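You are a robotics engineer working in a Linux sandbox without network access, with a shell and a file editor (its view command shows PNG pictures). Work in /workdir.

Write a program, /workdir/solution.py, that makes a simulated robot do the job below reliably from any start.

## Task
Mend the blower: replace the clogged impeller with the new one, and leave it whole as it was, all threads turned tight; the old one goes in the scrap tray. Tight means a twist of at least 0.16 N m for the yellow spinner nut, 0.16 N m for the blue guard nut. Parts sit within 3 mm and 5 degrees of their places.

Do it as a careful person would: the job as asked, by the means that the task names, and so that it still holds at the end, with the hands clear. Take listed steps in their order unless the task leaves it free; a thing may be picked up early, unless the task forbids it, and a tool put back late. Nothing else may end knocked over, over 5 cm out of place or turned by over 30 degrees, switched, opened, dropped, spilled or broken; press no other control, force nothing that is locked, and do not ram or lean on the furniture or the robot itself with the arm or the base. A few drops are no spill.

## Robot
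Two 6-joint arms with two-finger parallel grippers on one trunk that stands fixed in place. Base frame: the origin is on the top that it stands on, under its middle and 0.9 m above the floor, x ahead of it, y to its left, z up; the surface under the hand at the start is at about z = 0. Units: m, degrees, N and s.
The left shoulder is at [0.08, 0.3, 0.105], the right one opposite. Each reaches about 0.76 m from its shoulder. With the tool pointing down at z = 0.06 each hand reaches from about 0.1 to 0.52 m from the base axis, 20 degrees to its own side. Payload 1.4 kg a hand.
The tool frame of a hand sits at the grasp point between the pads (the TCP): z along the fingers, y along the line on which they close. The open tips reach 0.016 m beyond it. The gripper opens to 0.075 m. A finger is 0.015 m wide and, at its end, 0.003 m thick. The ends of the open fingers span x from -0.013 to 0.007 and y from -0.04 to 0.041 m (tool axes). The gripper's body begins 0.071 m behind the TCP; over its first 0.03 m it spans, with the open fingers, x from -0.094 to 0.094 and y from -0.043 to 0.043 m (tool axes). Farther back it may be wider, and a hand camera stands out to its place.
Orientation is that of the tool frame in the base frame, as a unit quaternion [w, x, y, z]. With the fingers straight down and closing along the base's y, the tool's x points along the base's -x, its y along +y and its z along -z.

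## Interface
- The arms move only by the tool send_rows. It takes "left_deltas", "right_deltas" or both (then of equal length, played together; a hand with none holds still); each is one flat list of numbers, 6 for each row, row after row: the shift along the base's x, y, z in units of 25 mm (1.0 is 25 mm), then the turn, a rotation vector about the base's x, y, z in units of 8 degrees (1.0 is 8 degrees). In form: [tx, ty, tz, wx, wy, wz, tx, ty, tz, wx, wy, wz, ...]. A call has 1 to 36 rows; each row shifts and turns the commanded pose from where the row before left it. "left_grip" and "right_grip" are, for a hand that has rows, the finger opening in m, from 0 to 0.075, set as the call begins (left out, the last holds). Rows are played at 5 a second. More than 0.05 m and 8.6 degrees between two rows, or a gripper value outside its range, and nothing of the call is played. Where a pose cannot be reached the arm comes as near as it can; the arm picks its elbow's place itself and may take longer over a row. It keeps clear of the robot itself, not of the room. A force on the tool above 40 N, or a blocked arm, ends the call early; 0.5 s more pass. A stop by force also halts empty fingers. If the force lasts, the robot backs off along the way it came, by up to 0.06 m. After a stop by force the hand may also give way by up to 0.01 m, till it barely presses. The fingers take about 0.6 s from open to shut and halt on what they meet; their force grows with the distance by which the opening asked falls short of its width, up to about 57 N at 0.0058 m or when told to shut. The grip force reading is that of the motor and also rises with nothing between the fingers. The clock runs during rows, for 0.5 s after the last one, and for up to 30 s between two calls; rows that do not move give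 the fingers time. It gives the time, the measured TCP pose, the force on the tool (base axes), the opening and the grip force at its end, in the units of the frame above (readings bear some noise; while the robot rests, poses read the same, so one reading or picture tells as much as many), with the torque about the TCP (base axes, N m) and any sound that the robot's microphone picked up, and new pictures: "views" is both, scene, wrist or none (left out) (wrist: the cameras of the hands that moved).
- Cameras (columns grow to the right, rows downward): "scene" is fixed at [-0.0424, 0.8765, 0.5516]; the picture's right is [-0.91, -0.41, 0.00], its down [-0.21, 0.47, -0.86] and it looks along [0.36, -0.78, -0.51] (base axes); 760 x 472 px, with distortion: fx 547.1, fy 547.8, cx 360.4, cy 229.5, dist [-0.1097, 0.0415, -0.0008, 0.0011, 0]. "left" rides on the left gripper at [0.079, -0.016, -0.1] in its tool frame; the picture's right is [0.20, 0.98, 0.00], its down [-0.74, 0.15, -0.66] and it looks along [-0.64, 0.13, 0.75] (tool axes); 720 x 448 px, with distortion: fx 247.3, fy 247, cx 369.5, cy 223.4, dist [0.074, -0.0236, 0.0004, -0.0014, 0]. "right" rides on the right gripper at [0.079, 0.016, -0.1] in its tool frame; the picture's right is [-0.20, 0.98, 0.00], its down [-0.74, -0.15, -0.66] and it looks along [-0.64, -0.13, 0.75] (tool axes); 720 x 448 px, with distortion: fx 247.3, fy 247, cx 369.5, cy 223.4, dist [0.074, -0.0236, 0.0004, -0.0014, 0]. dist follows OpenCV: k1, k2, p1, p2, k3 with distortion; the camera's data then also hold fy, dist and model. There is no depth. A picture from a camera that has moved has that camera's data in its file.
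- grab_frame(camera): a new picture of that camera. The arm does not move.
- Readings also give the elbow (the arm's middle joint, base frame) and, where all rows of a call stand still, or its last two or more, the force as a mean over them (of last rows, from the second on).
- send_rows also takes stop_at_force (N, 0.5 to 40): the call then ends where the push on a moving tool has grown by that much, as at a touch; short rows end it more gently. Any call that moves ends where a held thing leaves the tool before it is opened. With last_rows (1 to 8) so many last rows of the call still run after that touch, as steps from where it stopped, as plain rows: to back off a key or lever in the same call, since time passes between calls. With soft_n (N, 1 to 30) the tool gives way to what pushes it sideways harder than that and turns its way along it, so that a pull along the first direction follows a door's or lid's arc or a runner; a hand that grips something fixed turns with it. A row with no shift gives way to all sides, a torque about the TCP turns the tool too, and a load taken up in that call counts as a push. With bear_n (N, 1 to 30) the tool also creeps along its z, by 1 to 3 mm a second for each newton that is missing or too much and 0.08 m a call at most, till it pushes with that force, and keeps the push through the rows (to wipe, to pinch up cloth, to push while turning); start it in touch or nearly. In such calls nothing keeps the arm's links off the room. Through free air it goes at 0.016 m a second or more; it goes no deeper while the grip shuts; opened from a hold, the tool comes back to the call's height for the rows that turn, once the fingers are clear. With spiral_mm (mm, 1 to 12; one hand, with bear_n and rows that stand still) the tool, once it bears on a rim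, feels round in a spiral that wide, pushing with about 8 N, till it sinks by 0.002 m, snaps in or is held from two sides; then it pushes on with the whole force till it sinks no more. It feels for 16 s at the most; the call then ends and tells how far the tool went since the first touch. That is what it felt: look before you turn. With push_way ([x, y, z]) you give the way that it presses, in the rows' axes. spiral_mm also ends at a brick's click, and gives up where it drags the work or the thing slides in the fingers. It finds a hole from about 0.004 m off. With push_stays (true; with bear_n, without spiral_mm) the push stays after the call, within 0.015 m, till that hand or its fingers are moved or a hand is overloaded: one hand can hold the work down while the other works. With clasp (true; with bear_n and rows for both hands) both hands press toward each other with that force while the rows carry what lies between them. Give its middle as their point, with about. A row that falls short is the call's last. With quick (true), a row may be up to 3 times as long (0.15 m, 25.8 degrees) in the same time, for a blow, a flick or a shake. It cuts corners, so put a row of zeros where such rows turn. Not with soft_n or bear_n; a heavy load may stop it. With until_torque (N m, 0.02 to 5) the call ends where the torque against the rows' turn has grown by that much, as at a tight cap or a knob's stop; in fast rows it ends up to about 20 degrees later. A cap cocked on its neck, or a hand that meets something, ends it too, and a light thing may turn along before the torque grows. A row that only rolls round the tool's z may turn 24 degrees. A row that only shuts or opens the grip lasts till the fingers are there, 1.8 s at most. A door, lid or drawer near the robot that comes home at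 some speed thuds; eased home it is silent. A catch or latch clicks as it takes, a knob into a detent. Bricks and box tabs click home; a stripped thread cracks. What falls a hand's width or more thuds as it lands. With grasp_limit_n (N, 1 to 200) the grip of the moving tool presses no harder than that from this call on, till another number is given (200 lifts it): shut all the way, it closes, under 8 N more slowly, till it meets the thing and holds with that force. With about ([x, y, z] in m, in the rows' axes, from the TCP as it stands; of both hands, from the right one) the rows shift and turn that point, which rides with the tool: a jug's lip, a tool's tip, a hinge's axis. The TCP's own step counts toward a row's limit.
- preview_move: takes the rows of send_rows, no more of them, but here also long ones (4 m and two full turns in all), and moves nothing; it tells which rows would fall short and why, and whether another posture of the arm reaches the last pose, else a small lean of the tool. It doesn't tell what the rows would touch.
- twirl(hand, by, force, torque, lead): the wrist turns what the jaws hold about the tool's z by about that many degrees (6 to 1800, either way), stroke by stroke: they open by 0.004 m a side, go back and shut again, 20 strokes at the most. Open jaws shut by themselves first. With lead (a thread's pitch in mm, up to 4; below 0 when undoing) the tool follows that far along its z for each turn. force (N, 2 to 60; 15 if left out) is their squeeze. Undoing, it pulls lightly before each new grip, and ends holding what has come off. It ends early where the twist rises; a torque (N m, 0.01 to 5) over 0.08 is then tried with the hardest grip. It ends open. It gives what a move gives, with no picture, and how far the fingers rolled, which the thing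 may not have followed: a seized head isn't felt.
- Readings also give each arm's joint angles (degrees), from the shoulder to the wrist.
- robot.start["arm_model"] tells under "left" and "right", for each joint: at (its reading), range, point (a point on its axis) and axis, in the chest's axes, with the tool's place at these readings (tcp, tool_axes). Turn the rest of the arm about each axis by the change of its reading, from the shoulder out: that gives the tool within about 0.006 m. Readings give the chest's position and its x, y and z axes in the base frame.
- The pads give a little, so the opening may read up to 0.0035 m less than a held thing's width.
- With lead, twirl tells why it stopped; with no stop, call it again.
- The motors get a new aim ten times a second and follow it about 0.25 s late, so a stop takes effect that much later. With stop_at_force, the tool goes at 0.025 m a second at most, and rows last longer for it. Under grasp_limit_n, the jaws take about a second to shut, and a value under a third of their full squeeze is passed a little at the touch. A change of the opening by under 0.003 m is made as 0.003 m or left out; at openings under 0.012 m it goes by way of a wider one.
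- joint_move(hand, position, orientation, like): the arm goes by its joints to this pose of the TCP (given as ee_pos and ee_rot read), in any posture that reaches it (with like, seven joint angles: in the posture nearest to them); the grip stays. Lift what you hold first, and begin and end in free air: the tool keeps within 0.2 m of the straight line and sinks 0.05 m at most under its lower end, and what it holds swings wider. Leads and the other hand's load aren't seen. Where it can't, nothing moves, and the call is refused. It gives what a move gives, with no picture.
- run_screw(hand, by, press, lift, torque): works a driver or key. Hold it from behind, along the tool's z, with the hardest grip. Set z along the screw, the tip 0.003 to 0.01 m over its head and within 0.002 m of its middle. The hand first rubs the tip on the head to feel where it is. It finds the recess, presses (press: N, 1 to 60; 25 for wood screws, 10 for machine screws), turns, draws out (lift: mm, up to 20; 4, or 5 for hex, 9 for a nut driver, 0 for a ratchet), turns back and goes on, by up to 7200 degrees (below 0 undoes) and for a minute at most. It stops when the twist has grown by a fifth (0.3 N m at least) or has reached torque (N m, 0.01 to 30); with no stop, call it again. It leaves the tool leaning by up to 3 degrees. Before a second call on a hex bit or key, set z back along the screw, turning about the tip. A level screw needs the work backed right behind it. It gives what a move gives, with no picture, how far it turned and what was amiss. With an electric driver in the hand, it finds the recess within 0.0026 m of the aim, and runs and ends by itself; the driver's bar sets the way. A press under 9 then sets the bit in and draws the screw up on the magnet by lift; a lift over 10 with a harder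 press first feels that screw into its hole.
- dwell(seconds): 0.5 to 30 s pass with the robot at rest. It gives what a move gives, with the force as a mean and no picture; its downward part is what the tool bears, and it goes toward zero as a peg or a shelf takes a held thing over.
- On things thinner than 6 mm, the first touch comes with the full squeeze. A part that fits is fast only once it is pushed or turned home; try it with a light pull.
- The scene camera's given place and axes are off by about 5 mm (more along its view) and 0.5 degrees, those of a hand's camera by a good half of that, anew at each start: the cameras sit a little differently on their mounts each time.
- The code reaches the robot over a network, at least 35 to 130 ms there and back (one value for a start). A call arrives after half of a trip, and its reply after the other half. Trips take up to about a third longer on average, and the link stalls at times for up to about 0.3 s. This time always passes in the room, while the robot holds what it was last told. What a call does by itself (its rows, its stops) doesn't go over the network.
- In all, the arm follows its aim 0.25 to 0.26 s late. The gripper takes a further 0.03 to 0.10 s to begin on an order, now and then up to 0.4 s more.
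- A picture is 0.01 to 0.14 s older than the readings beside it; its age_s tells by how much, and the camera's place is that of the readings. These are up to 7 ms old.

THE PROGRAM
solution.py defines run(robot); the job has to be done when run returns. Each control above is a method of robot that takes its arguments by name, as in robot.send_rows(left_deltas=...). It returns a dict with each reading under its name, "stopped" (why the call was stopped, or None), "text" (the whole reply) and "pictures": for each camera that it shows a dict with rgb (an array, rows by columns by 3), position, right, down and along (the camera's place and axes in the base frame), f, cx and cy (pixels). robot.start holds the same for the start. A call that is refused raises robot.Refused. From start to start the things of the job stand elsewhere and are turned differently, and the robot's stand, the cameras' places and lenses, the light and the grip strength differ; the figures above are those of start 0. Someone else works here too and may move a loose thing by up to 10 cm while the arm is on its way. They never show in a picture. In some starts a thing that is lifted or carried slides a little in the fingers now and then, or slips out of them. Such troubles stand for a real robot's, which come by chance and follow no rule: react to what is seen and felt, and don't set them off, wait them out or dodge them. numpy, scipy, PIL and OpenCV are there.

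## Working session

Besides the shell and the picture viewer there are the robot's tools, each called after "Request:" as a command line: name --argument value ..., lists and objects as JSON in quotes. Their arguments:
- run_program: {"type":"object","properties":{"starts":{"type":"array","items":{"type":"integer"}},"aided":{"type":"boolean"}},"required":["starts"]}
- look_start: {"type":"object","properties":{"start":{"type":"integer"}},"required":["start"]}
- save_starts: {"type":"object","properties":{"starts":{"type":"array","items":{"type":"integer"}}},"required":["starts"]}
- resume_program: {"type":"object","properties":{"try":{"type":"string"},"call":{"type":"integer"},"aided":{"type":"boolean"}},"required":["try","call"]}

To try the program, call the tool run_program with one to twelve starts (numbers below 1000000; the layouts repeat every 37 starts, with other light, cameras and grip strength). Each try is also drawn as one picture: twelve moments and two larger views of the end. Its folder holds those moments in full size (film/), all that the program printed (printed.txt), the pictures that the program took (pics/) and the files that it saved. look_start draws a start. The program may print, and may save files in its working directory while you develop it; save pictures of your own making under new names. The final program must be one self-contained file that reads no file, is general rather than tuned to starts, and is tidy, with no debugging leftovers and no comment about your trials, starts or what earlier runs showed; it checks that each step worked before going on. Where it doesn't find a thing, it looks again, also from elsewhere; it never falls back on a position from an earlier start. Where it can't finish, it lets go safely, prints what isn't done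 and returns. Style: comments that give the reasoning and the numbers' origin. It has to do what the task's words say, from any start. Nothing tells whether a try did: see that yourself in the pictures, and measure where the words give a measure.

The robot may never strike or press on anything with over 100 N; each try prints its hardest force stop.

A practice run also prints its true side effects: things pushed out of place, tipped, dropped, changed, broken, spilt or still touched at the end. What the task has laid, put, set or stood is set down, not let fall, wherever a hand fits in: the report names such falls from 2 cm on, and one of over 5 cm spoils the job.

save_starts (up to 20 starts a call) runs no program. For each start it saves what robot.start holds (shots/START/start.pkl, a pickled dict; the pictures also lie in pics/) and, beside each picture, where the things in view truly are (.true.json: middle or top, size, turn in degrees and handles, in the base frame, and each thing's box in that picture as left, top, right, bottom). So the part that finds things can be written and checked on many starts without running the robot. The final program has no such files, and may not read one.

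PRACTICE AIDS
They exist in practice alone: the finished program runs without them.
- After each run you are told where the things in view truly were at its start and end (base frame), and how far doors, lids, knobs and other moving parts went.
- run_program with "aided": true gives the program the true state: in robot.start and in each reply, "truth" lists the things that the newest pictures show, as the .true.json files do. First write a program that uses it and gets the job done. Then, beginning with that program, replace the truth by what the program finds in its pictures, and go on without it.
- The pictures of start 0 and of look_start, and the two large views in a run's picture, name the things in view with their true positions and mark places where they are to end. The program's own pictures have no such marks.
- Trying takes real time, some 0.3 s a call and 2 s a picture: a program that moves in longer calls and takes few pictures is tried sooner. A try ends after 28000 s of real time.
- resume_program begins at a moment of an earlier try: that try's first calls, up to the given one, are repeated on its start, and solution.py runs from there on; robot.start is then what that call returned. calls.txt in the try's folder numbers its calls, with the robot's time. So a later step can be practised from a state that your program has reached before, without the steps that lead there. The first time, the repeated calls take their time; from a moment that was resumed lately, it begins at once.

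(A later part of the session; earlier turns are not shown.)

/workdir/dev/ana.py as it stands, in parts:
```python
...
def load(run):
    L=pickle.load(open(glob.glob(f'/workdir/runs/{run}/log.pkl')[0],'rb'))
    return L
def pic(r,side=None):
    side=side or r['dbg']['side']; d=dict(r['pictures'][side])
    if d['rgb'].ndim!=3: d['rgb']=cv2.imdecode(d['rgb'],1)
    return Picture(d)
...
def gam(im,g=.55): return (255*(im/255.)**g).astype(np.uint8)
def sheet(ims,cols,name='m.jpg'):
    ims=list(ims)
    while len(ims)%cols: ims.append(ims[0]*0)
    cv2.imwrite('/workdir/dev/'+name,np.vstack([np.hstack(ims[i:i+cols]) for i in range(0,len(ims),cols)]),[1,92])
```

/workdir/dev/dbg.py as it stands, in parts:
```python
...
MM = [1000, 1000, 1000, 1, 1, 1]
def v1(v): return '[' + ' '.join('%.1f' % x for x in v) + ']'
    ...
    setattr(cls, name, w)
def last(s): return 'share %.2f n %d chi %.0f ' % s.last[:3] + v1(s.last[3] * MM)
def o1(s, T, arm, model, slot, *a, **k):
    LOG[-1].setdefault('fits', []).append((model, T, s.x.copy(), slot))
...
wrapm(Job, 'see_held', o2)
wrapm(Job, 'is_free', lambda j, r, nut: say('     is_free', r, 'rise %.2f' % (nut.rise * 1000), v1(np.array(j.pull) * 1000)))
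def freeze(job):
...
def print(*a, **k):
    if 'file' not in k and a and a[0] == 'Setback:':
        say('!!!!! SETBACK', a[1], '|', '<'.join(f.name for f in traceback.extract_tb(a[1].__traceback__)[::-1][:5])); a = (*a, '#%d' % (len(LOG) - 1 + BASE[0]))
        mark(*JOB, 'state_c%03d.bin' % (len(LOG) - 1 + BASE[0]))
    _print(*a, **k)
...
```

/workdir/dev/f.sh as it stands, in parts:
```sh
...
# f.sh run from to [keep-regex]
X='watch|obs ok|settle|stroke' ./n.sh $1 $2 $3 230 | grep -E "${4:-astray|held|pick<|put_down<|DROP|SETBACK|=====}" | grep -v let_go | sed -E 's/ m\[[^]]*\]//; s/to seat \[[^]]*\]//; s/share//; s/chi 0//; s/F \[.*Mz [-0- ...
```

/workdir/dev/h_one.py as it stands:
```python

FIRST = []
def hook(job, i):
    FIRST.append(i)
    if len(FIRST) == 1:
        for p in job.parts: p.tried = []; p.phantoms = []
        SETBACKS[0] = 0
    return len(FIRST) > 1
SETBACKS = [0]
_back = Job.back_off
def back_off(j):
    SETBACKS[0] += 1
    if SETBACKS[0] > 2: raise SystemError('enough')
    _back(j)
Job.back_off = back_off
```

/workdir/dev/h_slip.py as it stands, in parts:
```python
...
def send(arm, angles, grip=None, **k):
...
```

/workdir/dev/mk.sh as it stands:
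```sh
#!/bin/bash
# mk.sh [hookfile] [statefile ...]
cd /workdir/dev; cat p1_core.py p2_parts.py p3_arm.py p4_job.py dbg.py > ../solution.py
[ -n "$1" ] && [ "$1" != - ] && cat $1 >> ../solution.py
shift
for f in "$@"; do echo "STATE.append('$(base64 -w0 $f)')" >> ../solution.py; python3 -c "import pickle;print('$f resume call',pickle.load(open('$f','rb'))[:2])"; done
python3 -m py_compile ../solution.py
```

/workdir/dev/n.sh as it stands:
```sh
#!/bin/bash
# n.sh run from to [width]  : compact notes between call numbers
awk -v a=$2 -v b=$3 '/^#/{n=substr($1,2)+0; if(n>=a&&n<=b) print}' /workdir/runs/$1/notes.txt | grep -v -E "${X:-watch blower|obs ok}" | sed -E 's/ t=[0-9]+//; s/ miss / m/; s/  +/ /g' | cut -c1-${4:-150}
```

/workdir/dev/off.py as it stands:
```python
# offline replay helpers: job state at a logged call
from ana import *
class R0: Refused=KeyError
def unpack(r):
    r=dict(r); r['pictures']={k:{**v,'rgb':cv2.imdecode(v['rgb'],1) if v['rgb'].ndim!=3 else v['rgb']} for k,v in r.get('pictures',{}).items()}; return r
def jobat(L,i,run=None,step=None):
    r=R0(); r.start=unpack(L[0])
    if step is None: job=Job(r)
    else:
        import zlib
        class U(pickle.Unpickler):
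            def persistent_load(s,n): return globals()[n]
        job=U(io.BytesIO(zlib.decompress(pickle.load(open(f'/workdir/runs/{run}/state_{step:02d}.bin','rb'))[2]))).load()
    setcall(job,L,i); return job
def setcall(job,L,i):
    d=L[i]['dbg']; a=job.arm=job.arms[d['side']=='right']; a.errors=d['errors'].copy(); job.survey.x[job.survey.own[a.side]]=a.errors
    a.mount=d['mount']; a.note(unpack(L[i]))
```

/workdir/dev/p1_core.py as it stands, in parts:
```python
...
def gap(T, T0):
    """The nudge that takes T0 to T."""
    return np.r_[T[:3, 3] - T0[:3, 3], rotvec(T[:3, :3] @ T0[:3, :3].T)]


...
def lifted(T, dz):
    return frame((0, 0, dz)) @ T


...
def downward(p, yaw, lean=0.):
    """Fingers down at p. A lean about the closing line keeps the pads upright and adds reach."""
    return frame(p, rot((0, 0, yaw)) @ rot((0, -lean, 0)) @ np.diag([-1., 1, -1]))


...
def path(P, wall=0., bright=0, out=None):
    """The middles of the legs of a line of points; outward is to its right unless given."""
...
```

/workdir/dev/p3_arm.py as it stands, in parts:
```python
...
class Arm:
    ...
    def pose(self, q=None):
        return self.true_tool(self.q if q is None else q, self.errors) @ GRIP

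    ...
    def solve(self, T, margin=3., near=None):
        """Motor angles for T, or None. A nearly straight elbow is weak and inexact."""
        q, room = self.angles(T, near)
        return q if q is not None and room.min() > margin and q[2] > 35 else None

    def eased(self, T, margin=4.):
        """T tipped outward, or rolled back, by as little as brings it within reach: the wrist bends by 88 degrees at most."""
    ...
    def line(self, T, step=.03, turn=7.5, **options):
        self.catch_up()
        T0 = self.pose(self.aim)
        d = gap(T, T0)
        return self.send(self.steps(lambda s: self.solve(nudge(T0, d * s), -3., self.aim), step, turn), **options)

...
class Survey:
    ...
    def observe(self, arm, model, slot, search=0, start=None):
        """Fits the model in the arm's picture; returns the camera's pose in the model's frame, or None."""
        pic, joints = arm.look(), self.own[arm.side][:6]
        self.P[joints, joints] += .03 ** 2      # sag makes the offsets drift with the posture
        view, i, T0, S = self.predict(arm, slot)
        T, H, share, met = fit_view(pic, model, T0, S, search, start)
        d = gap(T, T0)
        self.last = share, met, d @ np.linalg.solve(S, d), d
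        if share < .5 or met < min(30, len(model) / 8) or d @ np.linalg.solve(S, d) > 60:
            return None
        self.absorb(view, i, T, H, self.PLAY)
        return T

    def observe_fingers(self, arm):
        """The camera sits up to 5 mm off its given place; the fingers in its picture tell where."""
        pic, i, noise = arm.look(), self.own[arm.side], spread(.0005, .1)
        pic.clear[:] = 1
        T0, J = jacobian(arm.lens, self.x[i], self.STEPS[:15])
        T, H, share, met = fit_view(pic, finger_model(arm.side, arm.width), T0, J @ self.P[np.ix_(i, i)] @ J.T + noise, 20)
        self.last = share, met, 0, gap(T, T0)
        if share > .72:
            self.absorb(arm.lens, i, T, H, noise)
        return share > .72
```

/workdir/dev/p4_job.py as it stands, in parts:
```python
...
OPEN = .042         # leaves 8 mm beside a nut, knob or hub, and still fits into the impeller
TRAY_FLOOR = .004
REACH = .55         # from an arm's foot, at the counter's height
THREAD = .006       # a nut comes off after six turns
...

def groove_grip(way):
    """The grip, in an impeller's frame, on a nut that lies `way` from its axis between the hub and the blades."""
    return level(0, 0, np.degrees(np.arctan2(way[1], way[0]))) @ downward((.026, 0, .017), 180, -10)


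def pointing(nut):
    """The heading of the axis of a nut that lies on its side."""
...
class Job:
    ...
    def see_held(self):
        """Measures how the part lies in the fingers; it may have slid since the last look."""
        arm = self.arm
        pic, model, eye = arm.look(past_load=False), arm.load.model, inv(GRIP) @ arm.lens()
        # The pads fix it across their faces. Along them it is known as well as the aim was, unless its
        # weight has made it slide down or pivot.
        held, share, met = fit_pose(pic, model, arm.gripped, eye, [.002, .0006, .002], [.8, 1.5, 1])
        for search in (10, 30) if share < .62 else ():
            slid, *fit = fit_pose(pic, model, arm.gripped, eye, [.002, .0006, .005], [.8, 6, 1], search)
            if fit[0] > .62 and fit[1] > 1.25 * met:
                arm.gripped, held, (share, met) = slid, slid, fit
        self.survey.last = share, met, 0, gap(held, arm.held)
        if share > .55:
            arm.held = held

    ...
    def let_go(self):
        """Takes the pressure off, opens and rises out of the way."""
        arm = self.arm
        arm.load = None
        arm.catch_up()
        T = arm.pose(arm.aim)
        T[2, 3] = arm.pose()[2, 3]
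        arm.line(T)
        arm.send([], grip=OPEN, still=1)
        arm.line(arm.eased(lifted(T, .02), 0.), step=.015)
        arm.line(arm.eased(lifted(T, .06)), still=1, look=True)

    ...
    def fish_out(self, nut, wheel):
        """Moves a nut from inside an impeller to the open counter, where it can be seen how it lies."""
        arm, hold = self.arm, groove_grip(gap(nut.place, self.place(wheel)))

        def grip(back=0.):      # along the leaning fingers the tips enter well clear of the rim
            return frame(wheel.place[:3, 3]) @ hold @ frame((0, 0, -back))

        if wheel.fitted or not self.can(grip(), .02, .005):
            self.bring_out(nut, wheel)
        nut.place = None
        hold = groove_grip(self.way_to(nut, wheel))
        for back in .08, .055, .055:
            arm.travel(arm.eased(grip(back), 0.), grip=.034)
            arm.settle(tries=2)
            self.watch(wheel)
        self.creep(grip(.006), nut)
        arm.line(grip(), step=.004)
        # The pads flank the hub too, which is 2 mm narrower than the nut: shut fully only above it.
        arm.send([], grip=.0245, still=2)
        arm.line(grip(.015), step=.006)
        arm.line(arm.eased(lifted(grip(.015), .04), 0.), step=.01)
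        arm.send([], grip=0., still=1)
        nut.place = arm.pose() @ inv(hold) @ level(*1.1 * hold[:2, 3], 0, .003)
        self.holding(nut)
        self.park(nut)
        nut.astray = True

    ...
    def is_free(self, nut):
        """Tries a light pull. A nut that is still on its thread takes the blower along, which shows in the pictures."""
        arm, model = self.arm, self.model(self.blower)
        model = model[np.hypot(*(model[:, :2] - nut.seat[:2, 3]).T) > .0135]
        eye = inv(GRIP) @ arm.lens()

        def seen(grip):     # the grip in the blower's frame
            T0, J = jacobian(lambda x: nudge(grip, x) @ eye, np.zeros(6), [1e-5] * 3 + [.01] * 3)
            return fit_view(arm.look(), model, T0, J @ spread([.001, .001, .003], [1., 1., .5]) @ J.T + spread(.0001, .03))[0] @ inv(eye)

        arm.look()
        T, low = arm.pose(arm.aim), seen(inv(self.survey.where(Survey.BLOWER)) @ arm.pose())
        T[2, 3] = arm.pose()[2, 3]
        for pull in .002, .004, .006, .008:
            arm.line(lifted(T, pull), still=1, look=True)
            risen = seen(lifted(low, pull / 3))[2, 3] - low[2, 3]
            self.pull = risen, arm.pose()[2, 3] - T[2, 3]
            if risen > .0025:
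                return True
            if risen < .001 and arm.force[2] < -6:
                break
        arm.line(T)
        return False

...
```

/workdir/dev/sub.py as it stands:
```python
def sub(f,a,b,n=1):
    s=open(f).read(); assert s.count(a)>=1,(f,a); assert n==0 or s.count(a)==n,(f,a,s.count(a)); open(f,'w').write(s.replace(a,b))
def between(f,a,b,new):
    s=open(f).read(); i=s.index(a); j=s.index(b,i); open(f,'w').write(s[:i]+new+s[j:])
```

Request:
resume_program --try "026_start32" --call 182 --aided true

```text
start 32: the program ran to its end; ended at 725 s after 187 calls; force stops 0; side effects: none; picture: runs/028_start32/film.png
truly, at the start (base frame, m): spare hood blower middle [0.303, 0.103, 0.064], turned -80.0 degrees; new impeller middle [0.209, 0.397, 0.026], turned 155.0 degrees; grey inlet guard middle [0.293, 0.101, 0.128], turned -80.0 degrees; yellow spinner nut middle [0.293, 0.101, 0.093], turned -80.0 degrees; blue guard nut middle [0.276, 0.198, 0.129], turned -80.0 degrees; blue guard nut middle [0.311, 0.005, 0.129], turned -80.0 degrees; clogged impeller middle [0.293, 0.101, 0.075], turned -80.0 degrees; scrap tray top [0.41, 0.467, 0.004], turned -99.0 degrees; new grease filter middle [0.39, -0.293, 0.004], its own corners [[0.212, -0.033, 0.005], [0.212, -0.555, 0.005], [0.569, -0.555, 0.005], [0.569, -0.032, 0.005]], 100% lying open; new carbon filter middle [0.378, -0.305, 0.002], its own corners [[0.199, -0.045, 0.002], [0.2, -0.567, 0.002], [0.557, -0.567, 0.002], [0.558, -0.044, 0.002]], 100% lying open; scrap tray middle [0.41, 0.467, 0.015], turned -99.0 degrees; saucepan middle [0.635, 0.28, 0.067], turned -90.0 degrees; scrubbing brush middle [0.665, -0.26, 0.042], turned -95.0 degrees;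 sponge middle [0.655, -0.393, 0.016]; washing-up liquid middle [0.68, -0.14, 0.113], turned -80.0 degrees; measuring jug middle [0.65, 0.56, 0.073], turned 110.0 degrees
truly, at the end (base frame, m): spare hood blower middle [0.303, 0.105, 0.064], turned -80.0 degrees; new impeller middle [0.209, 0.397, 0.026], turned 155.0 degrees; grey inlet guard middle [0.219, 0.557, 0.012], turned 19.0 degrees; yellow spinner nut middle [0.245, 0.265, 0.011], turned -53.0 degrees; blue guard nut middle [0.358, 0.28, 0.008], turned -81.0 degrees; blue guard nut middle [0.409, 0.236, 0.008], turned -40.0 degrees; clogged impeller middle [0.261, 0.292, 0.026], turned -145.0 degrees; scrap tray top [0.41, 0.467, 0.004], turned -99.0 degrees; scrap tray middle [0.41, 0.467, 0.015], turned -99.0 degrees; teaspoon middle [0.05, 0.12, 0.007], turned -86.0 degrees; saucepan middle [0.635, 0.28, 0.067], turned -90.0 degrees; new carbon filter middle [0.378, -0.305, 0.002], its own corners [[0.199, -0.045, 0.002], [0.2, -0.567, 0.002], [0.557, -0.567, 0.002], [0.558, -0.044, 0.002]], 100% lying open; new grease filter middle [0.39, -0.293, 0.004], its own corners [[0.212, -0.033, 0.005], [0.212, -0.555, 0.005], [0.569, -0.555, 0.005], [0.569, -0.032, 0.005]], 100% lying open
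truly, parts that move: dial turns from 0 (shut) to 355 (open) degrees: 0 at the start, 0 to 0 on the way, 0 at the end
Setback: the fingers missed the yellow nut #247
Setback: the fingers missed the yellow nut #310
Setback: the fingers missed the yellow nut #369
step 5 ", line 2014, in back_off
    if SETBACKS[0] > 2: raise SystemError('enough')
                        ^^^^^^^^^^^^^^^^^^^^^^^^^^^
SystemError: enough
```

```bash
cd /workdir/dev; ./n.sh 028_start32 236 369 175 | grep -E "fish_out<retr|creep" | sed -E 's/Mz [-0-9.]*//'; python3 - <<'EOF'
from off import *
L=load('028_start32')
for i,e in enumerate(L):
    if e.get('call') and e['call'][1].get('left_grip')==.0245:
        for j in range(i-4,i+5):
            print(j+182,L[j]['left_gripper_width'],L[j]['left_gripper_force'],[(t['name'][:4],t['centre'],t.get('tilt')) for t in L[j].get('truth',[]) if 'centre' in t and ('yellow' in t['name'] or 'clog' in t['name'])] if L[j]['pictures'] else '')
EOF
```

```text
#241 creep<fish_out l [317.6 311.5 22.3] y115 l10 m[0.7 0.1 2.3 -0.0 -0.3 -0.4] F [-0.3 0.1 0.1]  w33.9 
#242 fish_out<retrieve l [317.8 310.6 19.4] y115 l10 m[0.5 0.2 5.4 -0.1 -0.1 -0.3] F [-4.8 1.3 17.4]  w33.5 
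#243 fish_out<retrieve l [320.1 305.8 21.6] y115 l12 m[2.8 -4.7 7.5 -2.1 -1.0 -0.0] F [-1.8 2.5 12.7]  w21.7 stopped in row 2 (left hand): the held thing left the tool
#244 fish_out<retrieve l [316.9 312.9 26.4] y115 l10 m[0.7 0.1 -2.5 0.4 0.0 -0.1] F [-0.1 -0.2 -0.7]  w24.5 
#245 fish_out<retrieve l [316.7 313.0 66.6] y115 l10 m[0.5 0.1 -2.3 0.3 -0.1 -0.2] F [0.5 1.0 -0.4]  w24.5 
#246 fish_out<retrieve l [316.7 313.0 66.5] y115 l10 m[0.5 0.1 -2.4 0.3 -0.1 -0.2] F [-0.1 0.1 -0.2]  w0.0 
#247 !!!!! SETBACK the fingers missed the yellow nut | holding<fish_out<retrieve<attempt
#304 creep<fish_out l [321.3 313.2 21.1] y130 l10 m[-0.9 -1.5 0.7 -0.2 0.3 -0.1] F [0.0 1.3 1.2]  w33.8 
#305 fish_out<retrieve l [323.3 312.8 19.5] y131 l11 m[0.3 -1.1 5.0 -0.6 -0.6 0.3] F [-0.1 3.2 20.5]  w33.5 
#306 fish_out<retrieve l [323.8 312.9 18.3] y130 l11 m[0.8 -1.0 3.8 -0.4 -0.7 0.2] F [-1.9 0.8 14.4]  w24.4 
#307 fish_out<retrieve l [320.5 314.1 28.6] y131 l10 m[-0.7 -1.8 -0.7 -0.5 -0.1 0.3] F [1.4 -0.2 -1.4]  w24.5 
#308 fish_out<retrieve l [321.2 314.7 69.0] y131 l11 m[-0.1 -1.1 -0.3 -0.6 -0.1 0.3] F [0.4 0.5 -0.9]  w24.5 
#309 fish_out<retrieve l [321.3 315.0 69.0] y130 l10 m[0.0 -0.9 -0.3 -0.3 -0.1 -0.1] F [-0.5 -0.2 -0.7]  w0.0 
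#310 !!!!! SETBACK the fingers missed the yellow nut | holding<fish_out<retrieve<attempt
#363 creep<fish_out l [248.3 269.0 21.5] y59 l10 m[0.0 0.2 0.6 0.2 -0.2 -0.1] F [-1.7 0.0 3.1]  w33.8 
#364 fish_out<retrieve l [247.5 268.8 19.7] y59 l10 m[-0.2 0.9 4.7 0.1 -0.3 -0.0] F [2.5 -0.6 22.0]  w33.7 
#365 fish_out<retrieve l [246.2 268.4 17.9] y59 l10 m[-1.6 0.5 2.9 0.2 0.2 -0.1] F [1.7 0.4 15.0]  w24.6 
#366 fish_out<retrieve l [248.8 270.6 30.5] y59 l10 m[-0.3 0.4 0.7 0.2 0.0 -0.0] F [0.4 -0.8 -1.2]  w24.8 
#367 fish_out<retrieve l [248.8 271.3 69.6] y59 l10 m[-0.2 1.1 -0.2 0.2 0.0 -0.0] F [0.4 -0.6 -0.1]  w24.8 
#368 fish_out<retrieve l [249.1 270.7 69.6] y59 l10 m[-0.0 0.6 -0.2 -0.1 -0.1 -0.0] F [0.1 -0.4 0.5]  w0.0 
#369 !!!!! SETBACK the fingers missed the yellow nut | holding<fish_out<retrieve<attempt
239 0.0339 0.2 
240 0.0339 0.1 [('yell', [0.319, 0.307, 0.011], 180), ('clog', [0.306, 0.334, 0.026], 0)]
241 0.0339 0.1 
242 0.0335 0.0 
243 0.0217 39.5 
244 0.0245 0.0 
245 0.0245 0.0 
246 0.0 38.8 
247 0.0419 0.0 
302 0.0339 0.1 
303 0.0339 0.0 [('yell', [0.326, 0.312, 0.011], 180), ('clog', [0.306, 0.334, 0.026], 0)]
304 0.0338 0.1 
305 0.0335 0.1 
306 0.0244 0.0 
307 0.0245 0.1 
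308 0.0245 0.1 
309 0.0 44.4 
310 0.0421 0.1 
361 0.0339 0.3 
362 0.0339 0.1 [('yell', [0.244, 0.265, 0.011], 180), ('clog', [0.262, 0.291, 0.026], 0)]
363 0.0338 0.0 
364 0.0337 0.1 
365 0.0246 0.1 
366 0.0248 0.0 
367 0.0248 0.1 
368 0.0 44.7 
369 0.0423 0.1 
```

```bash
cd /workdir/dev; python3 - <<'EOF'
from off import *
L=load('028_start32')
for i in (60,61,123,124,182,183):
    e=L[i]; d=e['dbg']; R=d['pose'][:3,:3]
    b=L[i-1 if i in (60,123,182) else i-2]
    F=np.array(e['left_wrist_force'])-np.array(b['left_wrist_force']); M=np.array(e['left_moment'])-np.array(b['left_moment'])
    Ft,Mt=R.T@F,R.T@M
    print(i+182,'F tool',Ft,'M tool',Mt,'point mm',np.cross(Ft,Mt)/(Ft@Ft)*1000)
EOF
ls ../runs/028_start32/film | head -20; python3 - <<'EOF'
import cv2,glob,numpy as np
import sys; sys.path.insert(0,'/workdir/dev')
import os; os.chdir('/workdir/dev')
from off import *
L=load('028_start32')
ims=[]
for i in (58,121,180):
    p=pic(L[i]); ims.append(gam(cv2.resize(p.rgb[40:330,200:540,::-1],None,fx=1.4,fy=1.4,interpolation=cv2.INTER_CUBIC),.6))
sheet(ims,3)
EOF
```

```text
242 F tool [  0.08   3.55 -17.56] M tool [ 0.5  -0.84 -0.18] point mm [-48.21 -27.41  -5.76]
243 F tool [ 0.77 -0.5  -1.88] M tool [0.04 0.04 0.03] point mm [ 15.5  -22.47  12.28]
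305 F tool [  2.15  -1.17 -19.24] M tool [-0.45 -1.13 -0.16] point mm [-57.14  23.87  -7.84]
306 F tool [  0.42   2.36 -11.84] M tool [ 0.27 -0.7  -0.12] point mm [-58.79 -21.5   -6.38]
364 F tool [  1.61  -3.98 -18.89] M tool [-0.66 -0.9   0.  ] point mm [-45.54  33.24 -10.89]
365 F tool [ -0.66  -2.31 -11.8 ] M tool [-0.25 -0.6  -0.02] point mm [-48.3   20.22  -1.26]
00_392s.png
01_412s.png
02_435s.png
03_461s.png
04_485s.png
05_513s.png
06_572s.png
07_602s.png
08_640s.png
09_675s.png
10_712s.png
11_725s.png
```

View /workdir/dev/m.jpg

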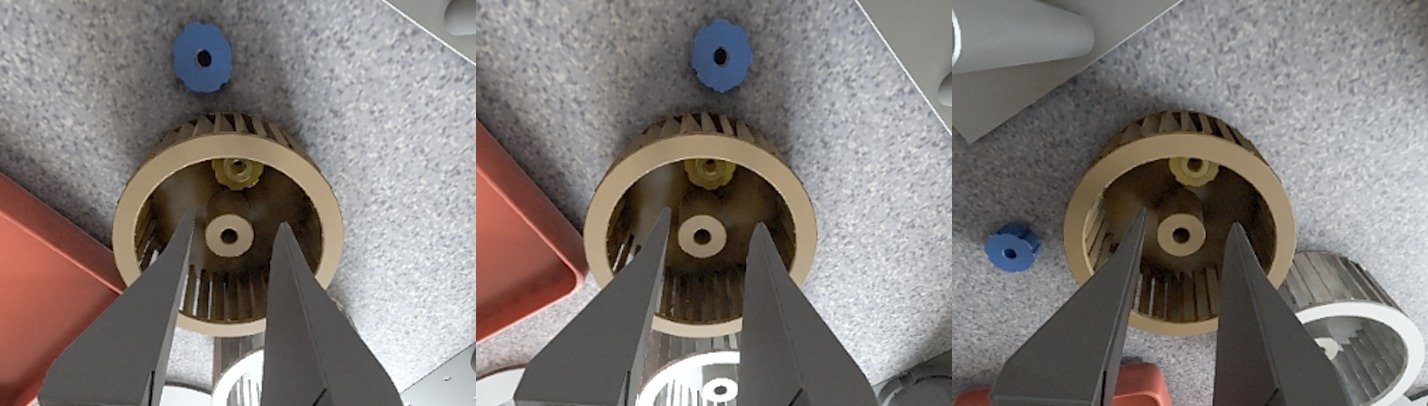

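```bash
cd /workdir/dev; cat > e.py <<'EOF'
from sub import *
f='p4_job.py'
sub(f, "downward((.026, 0, .017), 180, -10)", "downward((.025, 0, .018), 180, -4)")
sub(f, """        # The pads flank the hub too, which is 2 mm narrower than the nut: shut fully only above it.
        arm.send([], grip=.0245, still=2)
        arm.line(grip(.015), step=.006)
        arm.line(arm.eased(lifted(grip(.015), .04), 0.), step=.01)
        arm.send([], grip=0., still=1)
""", """        # The pads flank the hub too, which is a little narrower than the nut: squeeze hard only above it.
        arm.send([], grip=0., still=8, grasp_limit_n=LIMIT.pop(0), look=True)
        arm.line(grip(.015), step=.006, still=1, look=True)
        arm.line(arm.eased(lifted(grip(.015), .04), 0.), step=.01, still=1, look=True)
        arm.send([], grip=0., still=2, grasp_limit_n=200, look=True)
""")
sub(f, "def groove_grip(way):", "LIMIT = [4, 10, 30, 4, 4]\ndef groove_grip(way):")
EOF
python3 e.py; ./mk.sh h_one.py ../runs/026_start32/state_c182.bin
```

```text
../runs/026_start32/state_c182.bin resume call (5, 182)
```

Request:
resume_program --try "026_start32" --call 182 --aided true

```text
start 32: the program ran to its end; ended at 662 s after 176 calls; force stops 0; side effects: none; picture: runs/029_start32/film.png
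truly, at the start (base frame, m): spare hood blower middle [0.303, 0.103, 0.064], turned -80.0 degrees; new impeller middle [0.209, 0.397, 0.026], turned 155.0 degrees; grey inlet guard middle [0.293, 0.101, 0.128], turned -80.0 degrees; yellow spinner nut middle [0.293, 0.101, 0.093], turned -80.0 degrees; blue guard nut middle [0.276, 0.198, 0.129], turned -80.0 degrees; blue guard nut middle [0.311, 0.005, 0.129], turned -80.0 degrees; clogged impeller middle [0.293, 0.101, 0.075], turned -80.0 degrees; scrap tray top [0.41, 0.467, 0.004], turned -99.0 degrees; new grease filter middle [0.39, -0.293, 0.004], its own corners [[0.212, -0.033, 0.005], [0.212, -0.555, 0.005], [0.569, -0.555, 0.005], [0.569, -0.032, 0.005]], 100% lying open; new carbon filter middle [0.378, -0.305, 0.002], its own corners [[0.199, -0.045, 0.002], [0.2, -0.567, 0.002], [0.557, -0.567, 0.002], [0.558, -0.044, 0.002]], 100% lying open; scrap tray middle [0.41, 0.467, 0.015], turned -99.0 degrees; saucepan middle [0.635, 0.28, 0.067], turned -90.0 degrees; scrubbing brush middle [0.665, -0.26, 0.042], turned -95.0 degrees; sponge middle [0.655, -0.393, 0.016]; washing-up liquid middle [0.68, -0.14, 0.113], turned -80.0 degrees; measuring jug middle [0.65, 0.56, 0.073], turned 110.0 degrees
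truly, at the end (base frame, m): spare hood blower middle [0.303, 0.105, 0.064], turned -80.0 degrees; new impeller middle [0.209, 0.397, 0.026], turned 155.0 degrees; grey inlet guard middle [0.219, 0.557, 0.012], turned 19.0 degrees; yellow spinner nut middle [0.458, 0.181, 0.008], turned 151.0 degrees; blue guard nut middle [0.358, 0.28, 0.008], turned -81.0 degrees; blue guard nut middle [0.409, 0.236, 0.008], turned -40.0 degrees; clogged impeller middle [0.306, 0.333, 0.026], turned -92.0 degrees; scrap tray top [0.41, 0.467, 0.004], turned -99.0 degrees; saucepan middle [0.635, 0.28, 0.067], turned -90.0 degrees; scrap tray middle [0.41, 0.467, 0.015], turned -99.0 degrees; dial middle [0.7, -0.05, 0.048], turned to 0.0 degrees (shut 0.0, open 355.0); kitchen timer middle [0.7, -0.05, 0.017], turned -90.0 degrees; washing-up liquid middle [0.68, -0.14, 0.113], turned -80.0 degrees; new carbon filter middle [0.378, -0.305, 0.002], its own corners [[0.199, -0.045, 0.002], [0.2, -0.567, 0.002], [0.557, -0.567, 0.002], [0.558, -0.044, 0.002]], 100% lying open; new grease filter middle [0.39, -0.293, 0.004], its own corners [[0.212, -0.033, 0.005], [0.212, -0.555, 0.005], [0.569, -0.555, 0.005], [0.569, -0.032, 0.005]], 100% lying open; measuring jug middle [0.65, 0.56, 0.073], turned 110.0 degrees
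truly, parts that move: dial turns from 0 (shut) to 355 (open) degrees: 0 at the start, 0 to 0 on the way, 0 at the end
ended at step 6 662.2
```

```bash
cd /workdir/dev; ./n.sh 029_start32 238 369 175 | grep -E "fish_out<retr|creep|astray|held" | sed -E 's/Mz [-0-9.]*//'; python3 - <<'EOF'
from off import *
L=load('029_start32')
for i,e in enumerate(L):
    if e.get('call') and e['call'][1].get('grasp_limit_n',200)<200:
        for j in range(i-1,i+5):
            print(j+182,L[j]['left_gripper_width'],L[j]['left_gripper_force'],[(t['name'][:4],t['centre'],t.get('tilt')) for t in L[j].get('truth',[]) if 'centre' in t and ('yellow' in t['name'] or 'clog' in t['name'])] if L[j]['pictures'] else '')
EOF
```

```text
#242 creep<fish_out l [316.4 311.5 22.3] y116 l4 m[-0.2 0.0 1.0 -0.1 0.0 0.1] F [0.6 0.3 0.7]  w33.8 
#243 fish_out<retrieve l [316.6 311.1 16.0] y116 l4 m[-0.2 0.1 0.7 -0.1 0.0 0.1] F [-0.4 1.2 0.5]  w33.8 
#244 fish_out<retrieve l [316.5 310.5 16.1] y116 l4 m[-0.3 -0.5 0.7 -0.1 -0.1 0.2] F [0.3 0.3 -0.0]  w25.6 P 
#245 fish_out<retrieve l [316.6 311.3 29.4] y116 l4 m[0.2 -0.7 -0.9 -0.1 -0.1 0.2] F [0.7 0.9 -0.2]  w25.6 P 
#246 fish_out<retrieve l [316.4 311.5 69.5] y116 l4 m[0.1 -0.5 -0.8 -0.1 -0.1 0.2] F [0.9 0.8 -0.9]  w25.6 P 
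#247 fish_out<retrieve l [316.7 311.4 69.7] y116 l4 m[0.4 -0.6 -0.6 -0.1 -0.1 0.2] F [0.2 0.0 -0.1]  w24.5 P 
#250 held share 0.65 n 22 chi 0 [2.5 -0.1 5.2 0.0 -2.2 -0.0] to seat [159.7 79.0 -50.2 0.9 -5.2 -52.6] tilt 5.1 est-truth [1.9 -0.5 -6.3] yaw -133/-147 tilt 177
#267 astray yellow nut [458.0 179.5 16.0 180.0 8.0] 0.64 
#270 astray follow True [459.9 181.4 14.4 180.0 20.0] 
#273 creep<pick_up l [461.0 181.3 34.2] y-77 l38 m[1.2 -0.0 1.3 -0.0 -0.2 -0.0] F [0.4 -0.6 0.5]  w42.5 
#274 astray follow True [459.2 181.0 14.6 180.0 -2.0] 
#277 creep<pick_up l [459.7 180.7 17.6] y-77 l38 m[0.5 -0.3 0.5 -0.1 -0.3 -0.1] F [0.0 -0.6 0.3]  w42.5 
#280 held share 0.53 n 27 chi 0 [-1.4 -0.3 0.8 -0.1 0.7 0.1] to seat [162.6 80.9 -47.4 -117.9 -135.7 0.1] tilt 179.8 est-truth [1.4 1.2 -1.4] yaw -2/-146 tilt 180
#299 astray yellow nut [414.2 305.0 13.0 90.0 100.0] 0.73 est-truth [-1.2 -1.1 1.0] yaw 100/-168 tilt 90
#302 astray follow True [414.7 306.6 10.9 90.0 100.0] est-truth [-0.7 0.4 -1.1] yaw 100/-168 tilt 90
#305 creep<pick_up l [413.4 316.2 32.5] y-80 l38 m[0.5 -0.2 -0.4 -0.1 -0.3 -0.0] F [-0.6 -0.4 0.3]  w42.0 
#306 astray follow True [414.9 307.1 9.7 90.0 102.0] est-truth [-0.7 1.0 -2.3] yaw 102/-168 tilt 90
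#309 creep<pick_up l [413.2 316.8 15.5] y-80 l38 m[0.0 -0.1 -0.2 -0.1 -0.1 -0.0] F [0.5 -0.5 1.4]  w42.0 
#312 held share 0.85 n 23 chi 0 [-0.8 -0.8 0.9 -0.2 0.3 -0.4] to seat [119.3 205.2 -52.7 22.2 -124.6 -127.3] tilt 89.7 est-truth [-0.4 0.2 -2.6] yaw 100/-169 tilt 90
#332 astray yellow nut [477.3 183.6 0.0 0.0 0.0] 0.65 est-truth [0.3 0.6 0.0] yaw 24/154 tilt 0
#333 astray follow True [476.2 181.0 -0.4 0.0 0.0] est-truth [-0.8 -2.0 -0.4] yaw 30/154 tilt 0
#335 creep<pick_up l [474.6 182.2 34.7] y-16 l0 m[-1.6 1.2 -0.4 -0.0 0.1 -0.3] F [4.1 -0.9 0.8]  w42.2 
#336 astray follow True [476.6 181.4 -0.3 0.0 0.0] est-truth [-0.4 -1.6 -0.3] yaw 48/154 tilt 0
#339 creep<pick_up l [477.0 181.5 20.0] y-15 l0 m[0.4 0.1 0.8 -0.0 -0.0 0.1] F [2.0 -1.2 -0.1]  w42.2 
#342 held share 0.83 n 25 chi 0 [-0.9 -0.4 1.5 -0.1 -0.1 0.0] to seat [181.8 79.2 -64.1 -0.0 -0.1 127.9] tilt 0.1 est-truth [1.5 -2.6 -2.1] yaw 48/153 tilt 0
#344 held share 0.83 n 25 chi 0 [0.1 -0.0 -0.0 -0.0 0.1 0.0] to seat [163.9 77.5 -44.2 -0.2 -0.2 126.8] tilt 0.3 est-truth [0.6 -1.3 -2.2] yaw 47/152 tilt 0
243 0.0338 0.0 
244 0.0256 5.1 [('yell', [0.319, 0.307, 0.011], 180), ('clog', [0.306, 0.333, 0.026], 0)]
245 0.0256 5.0 [('yell', [0.319, 0.306, 0.024], 180), ('clog', [0.306, 0.333, 0.026], 0)]
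246 0.0256 4.0 [('yell', [0.319, 0.307, 0.064], 180), ('clog', [0.306, 0.333, 0.026], 0)]
247 0.0245 51.5 [('yell', [0.319, 0.307, 0.065], 180), ('clog', [0.306, 0.333, 0.026], 0)]
248 0.0245 52.5 
```

```bash
cd /workdir/dev; cat > e.py <<'EOF'
from sub import *
f='p4_job.py'
sub(f, "LIMIT = [4, 10, 30, 4, 4]\n", "")
sub(f, """        arm.send([], grip=0., still=8, grasp_limit_n=LIMIT.pop(0), look=True)
        arm.line(grip(.015), step=.006, still=1, look=True)
        arm.line(arm.eased(lifted(grip(.015), .04), 0.), step=.01, still=1, look=True)
        arm.send([], grip=0., still=2, grasp_limit_n=200, look=True)
""", """        arm.send([], grip=0., still=8, grasp_limit_n=4)
        arm.line(grip(.015), step=.006)
        arm.line(arm.eased(lifted(grip(.015), .04), 0.), step=.01)
        arm.send([], grip=0., still=2, grasp_limit_n=NO_LIMIT)
""")
sub(f, """            arm.load = None
            arm.send([], grip=OPEN, still=1)
        arm.line(arm.raised""", """            arm.load = None
            arm.send([], grip=OPEN, still=1, grasp_limit_n=NO_LIMIT)
        arm.line(arm.raised""")
sub(f, "TRAY_FLOOR = .004\n", "NO_LIMIT = 200      # the grasp limit that lifts any earlier one\nTRAY_FLOOR = .004\n")
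sub(f, '''between the hub and the blades."""
''', '''between the hub and the blades.

    With a lean of 4 degrees the fingers' fronts and slanted backs both pass the rim by 2 mm or more.
    """
''')
sub(f, "        self.survey.last = share, met, 0, gap(held, arm.held)\n", "")
sub(f, "            self.pull = risen, arm.pose()[2, 3] - T[2, 3]\n", "")
f='p3_arm.py'
sub(f, "        self.last = share, met, d @ np.linalg.solve(S, d), d\n", "")
sub(f, "        self.last = share, met, 0, gap(T, T0)\n", "")
sub(f, "T, H, share, met = fit_view(pic, finger_model", "T, H, share, _ = fit_view(pic, finger_model")
f='dbg.py'
sub(f, "def last(s): return 'share %.2f n %d chi %.0f ' % s.last[:3] + v1(s.last[3] * MM)\n", """LAST = [0, 0, np.zeros(6)]
_fit = fit_view
def fit_view(pic, M, prior, *a, **k):
    r = _fit(pic, M, prior, *a, **k); LAST[:] = r[2], r[3], gap(r[0], prior); return r
def last(s): return 'share %.2f n %d ' % tuple(LAST[:2]) + v1(LAST[2] * MM)
""")
sub(f, ", v1(np.array(j.pull) * 1000)))", "))")
EOF
python3 e.py; ./mk.sh - && timeout 500 python3 fake.py 0 8 2>&1 | tail -4; ./mk.sh -
```

```text
0 ended at step 12 836.1999999999985
   cpu 9 sim 836 calls 440 pics 160 spots []
8 ended at step 12 854.199999999999
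   cpu 9 sim 854 calls 451 pics 166 spots []
```

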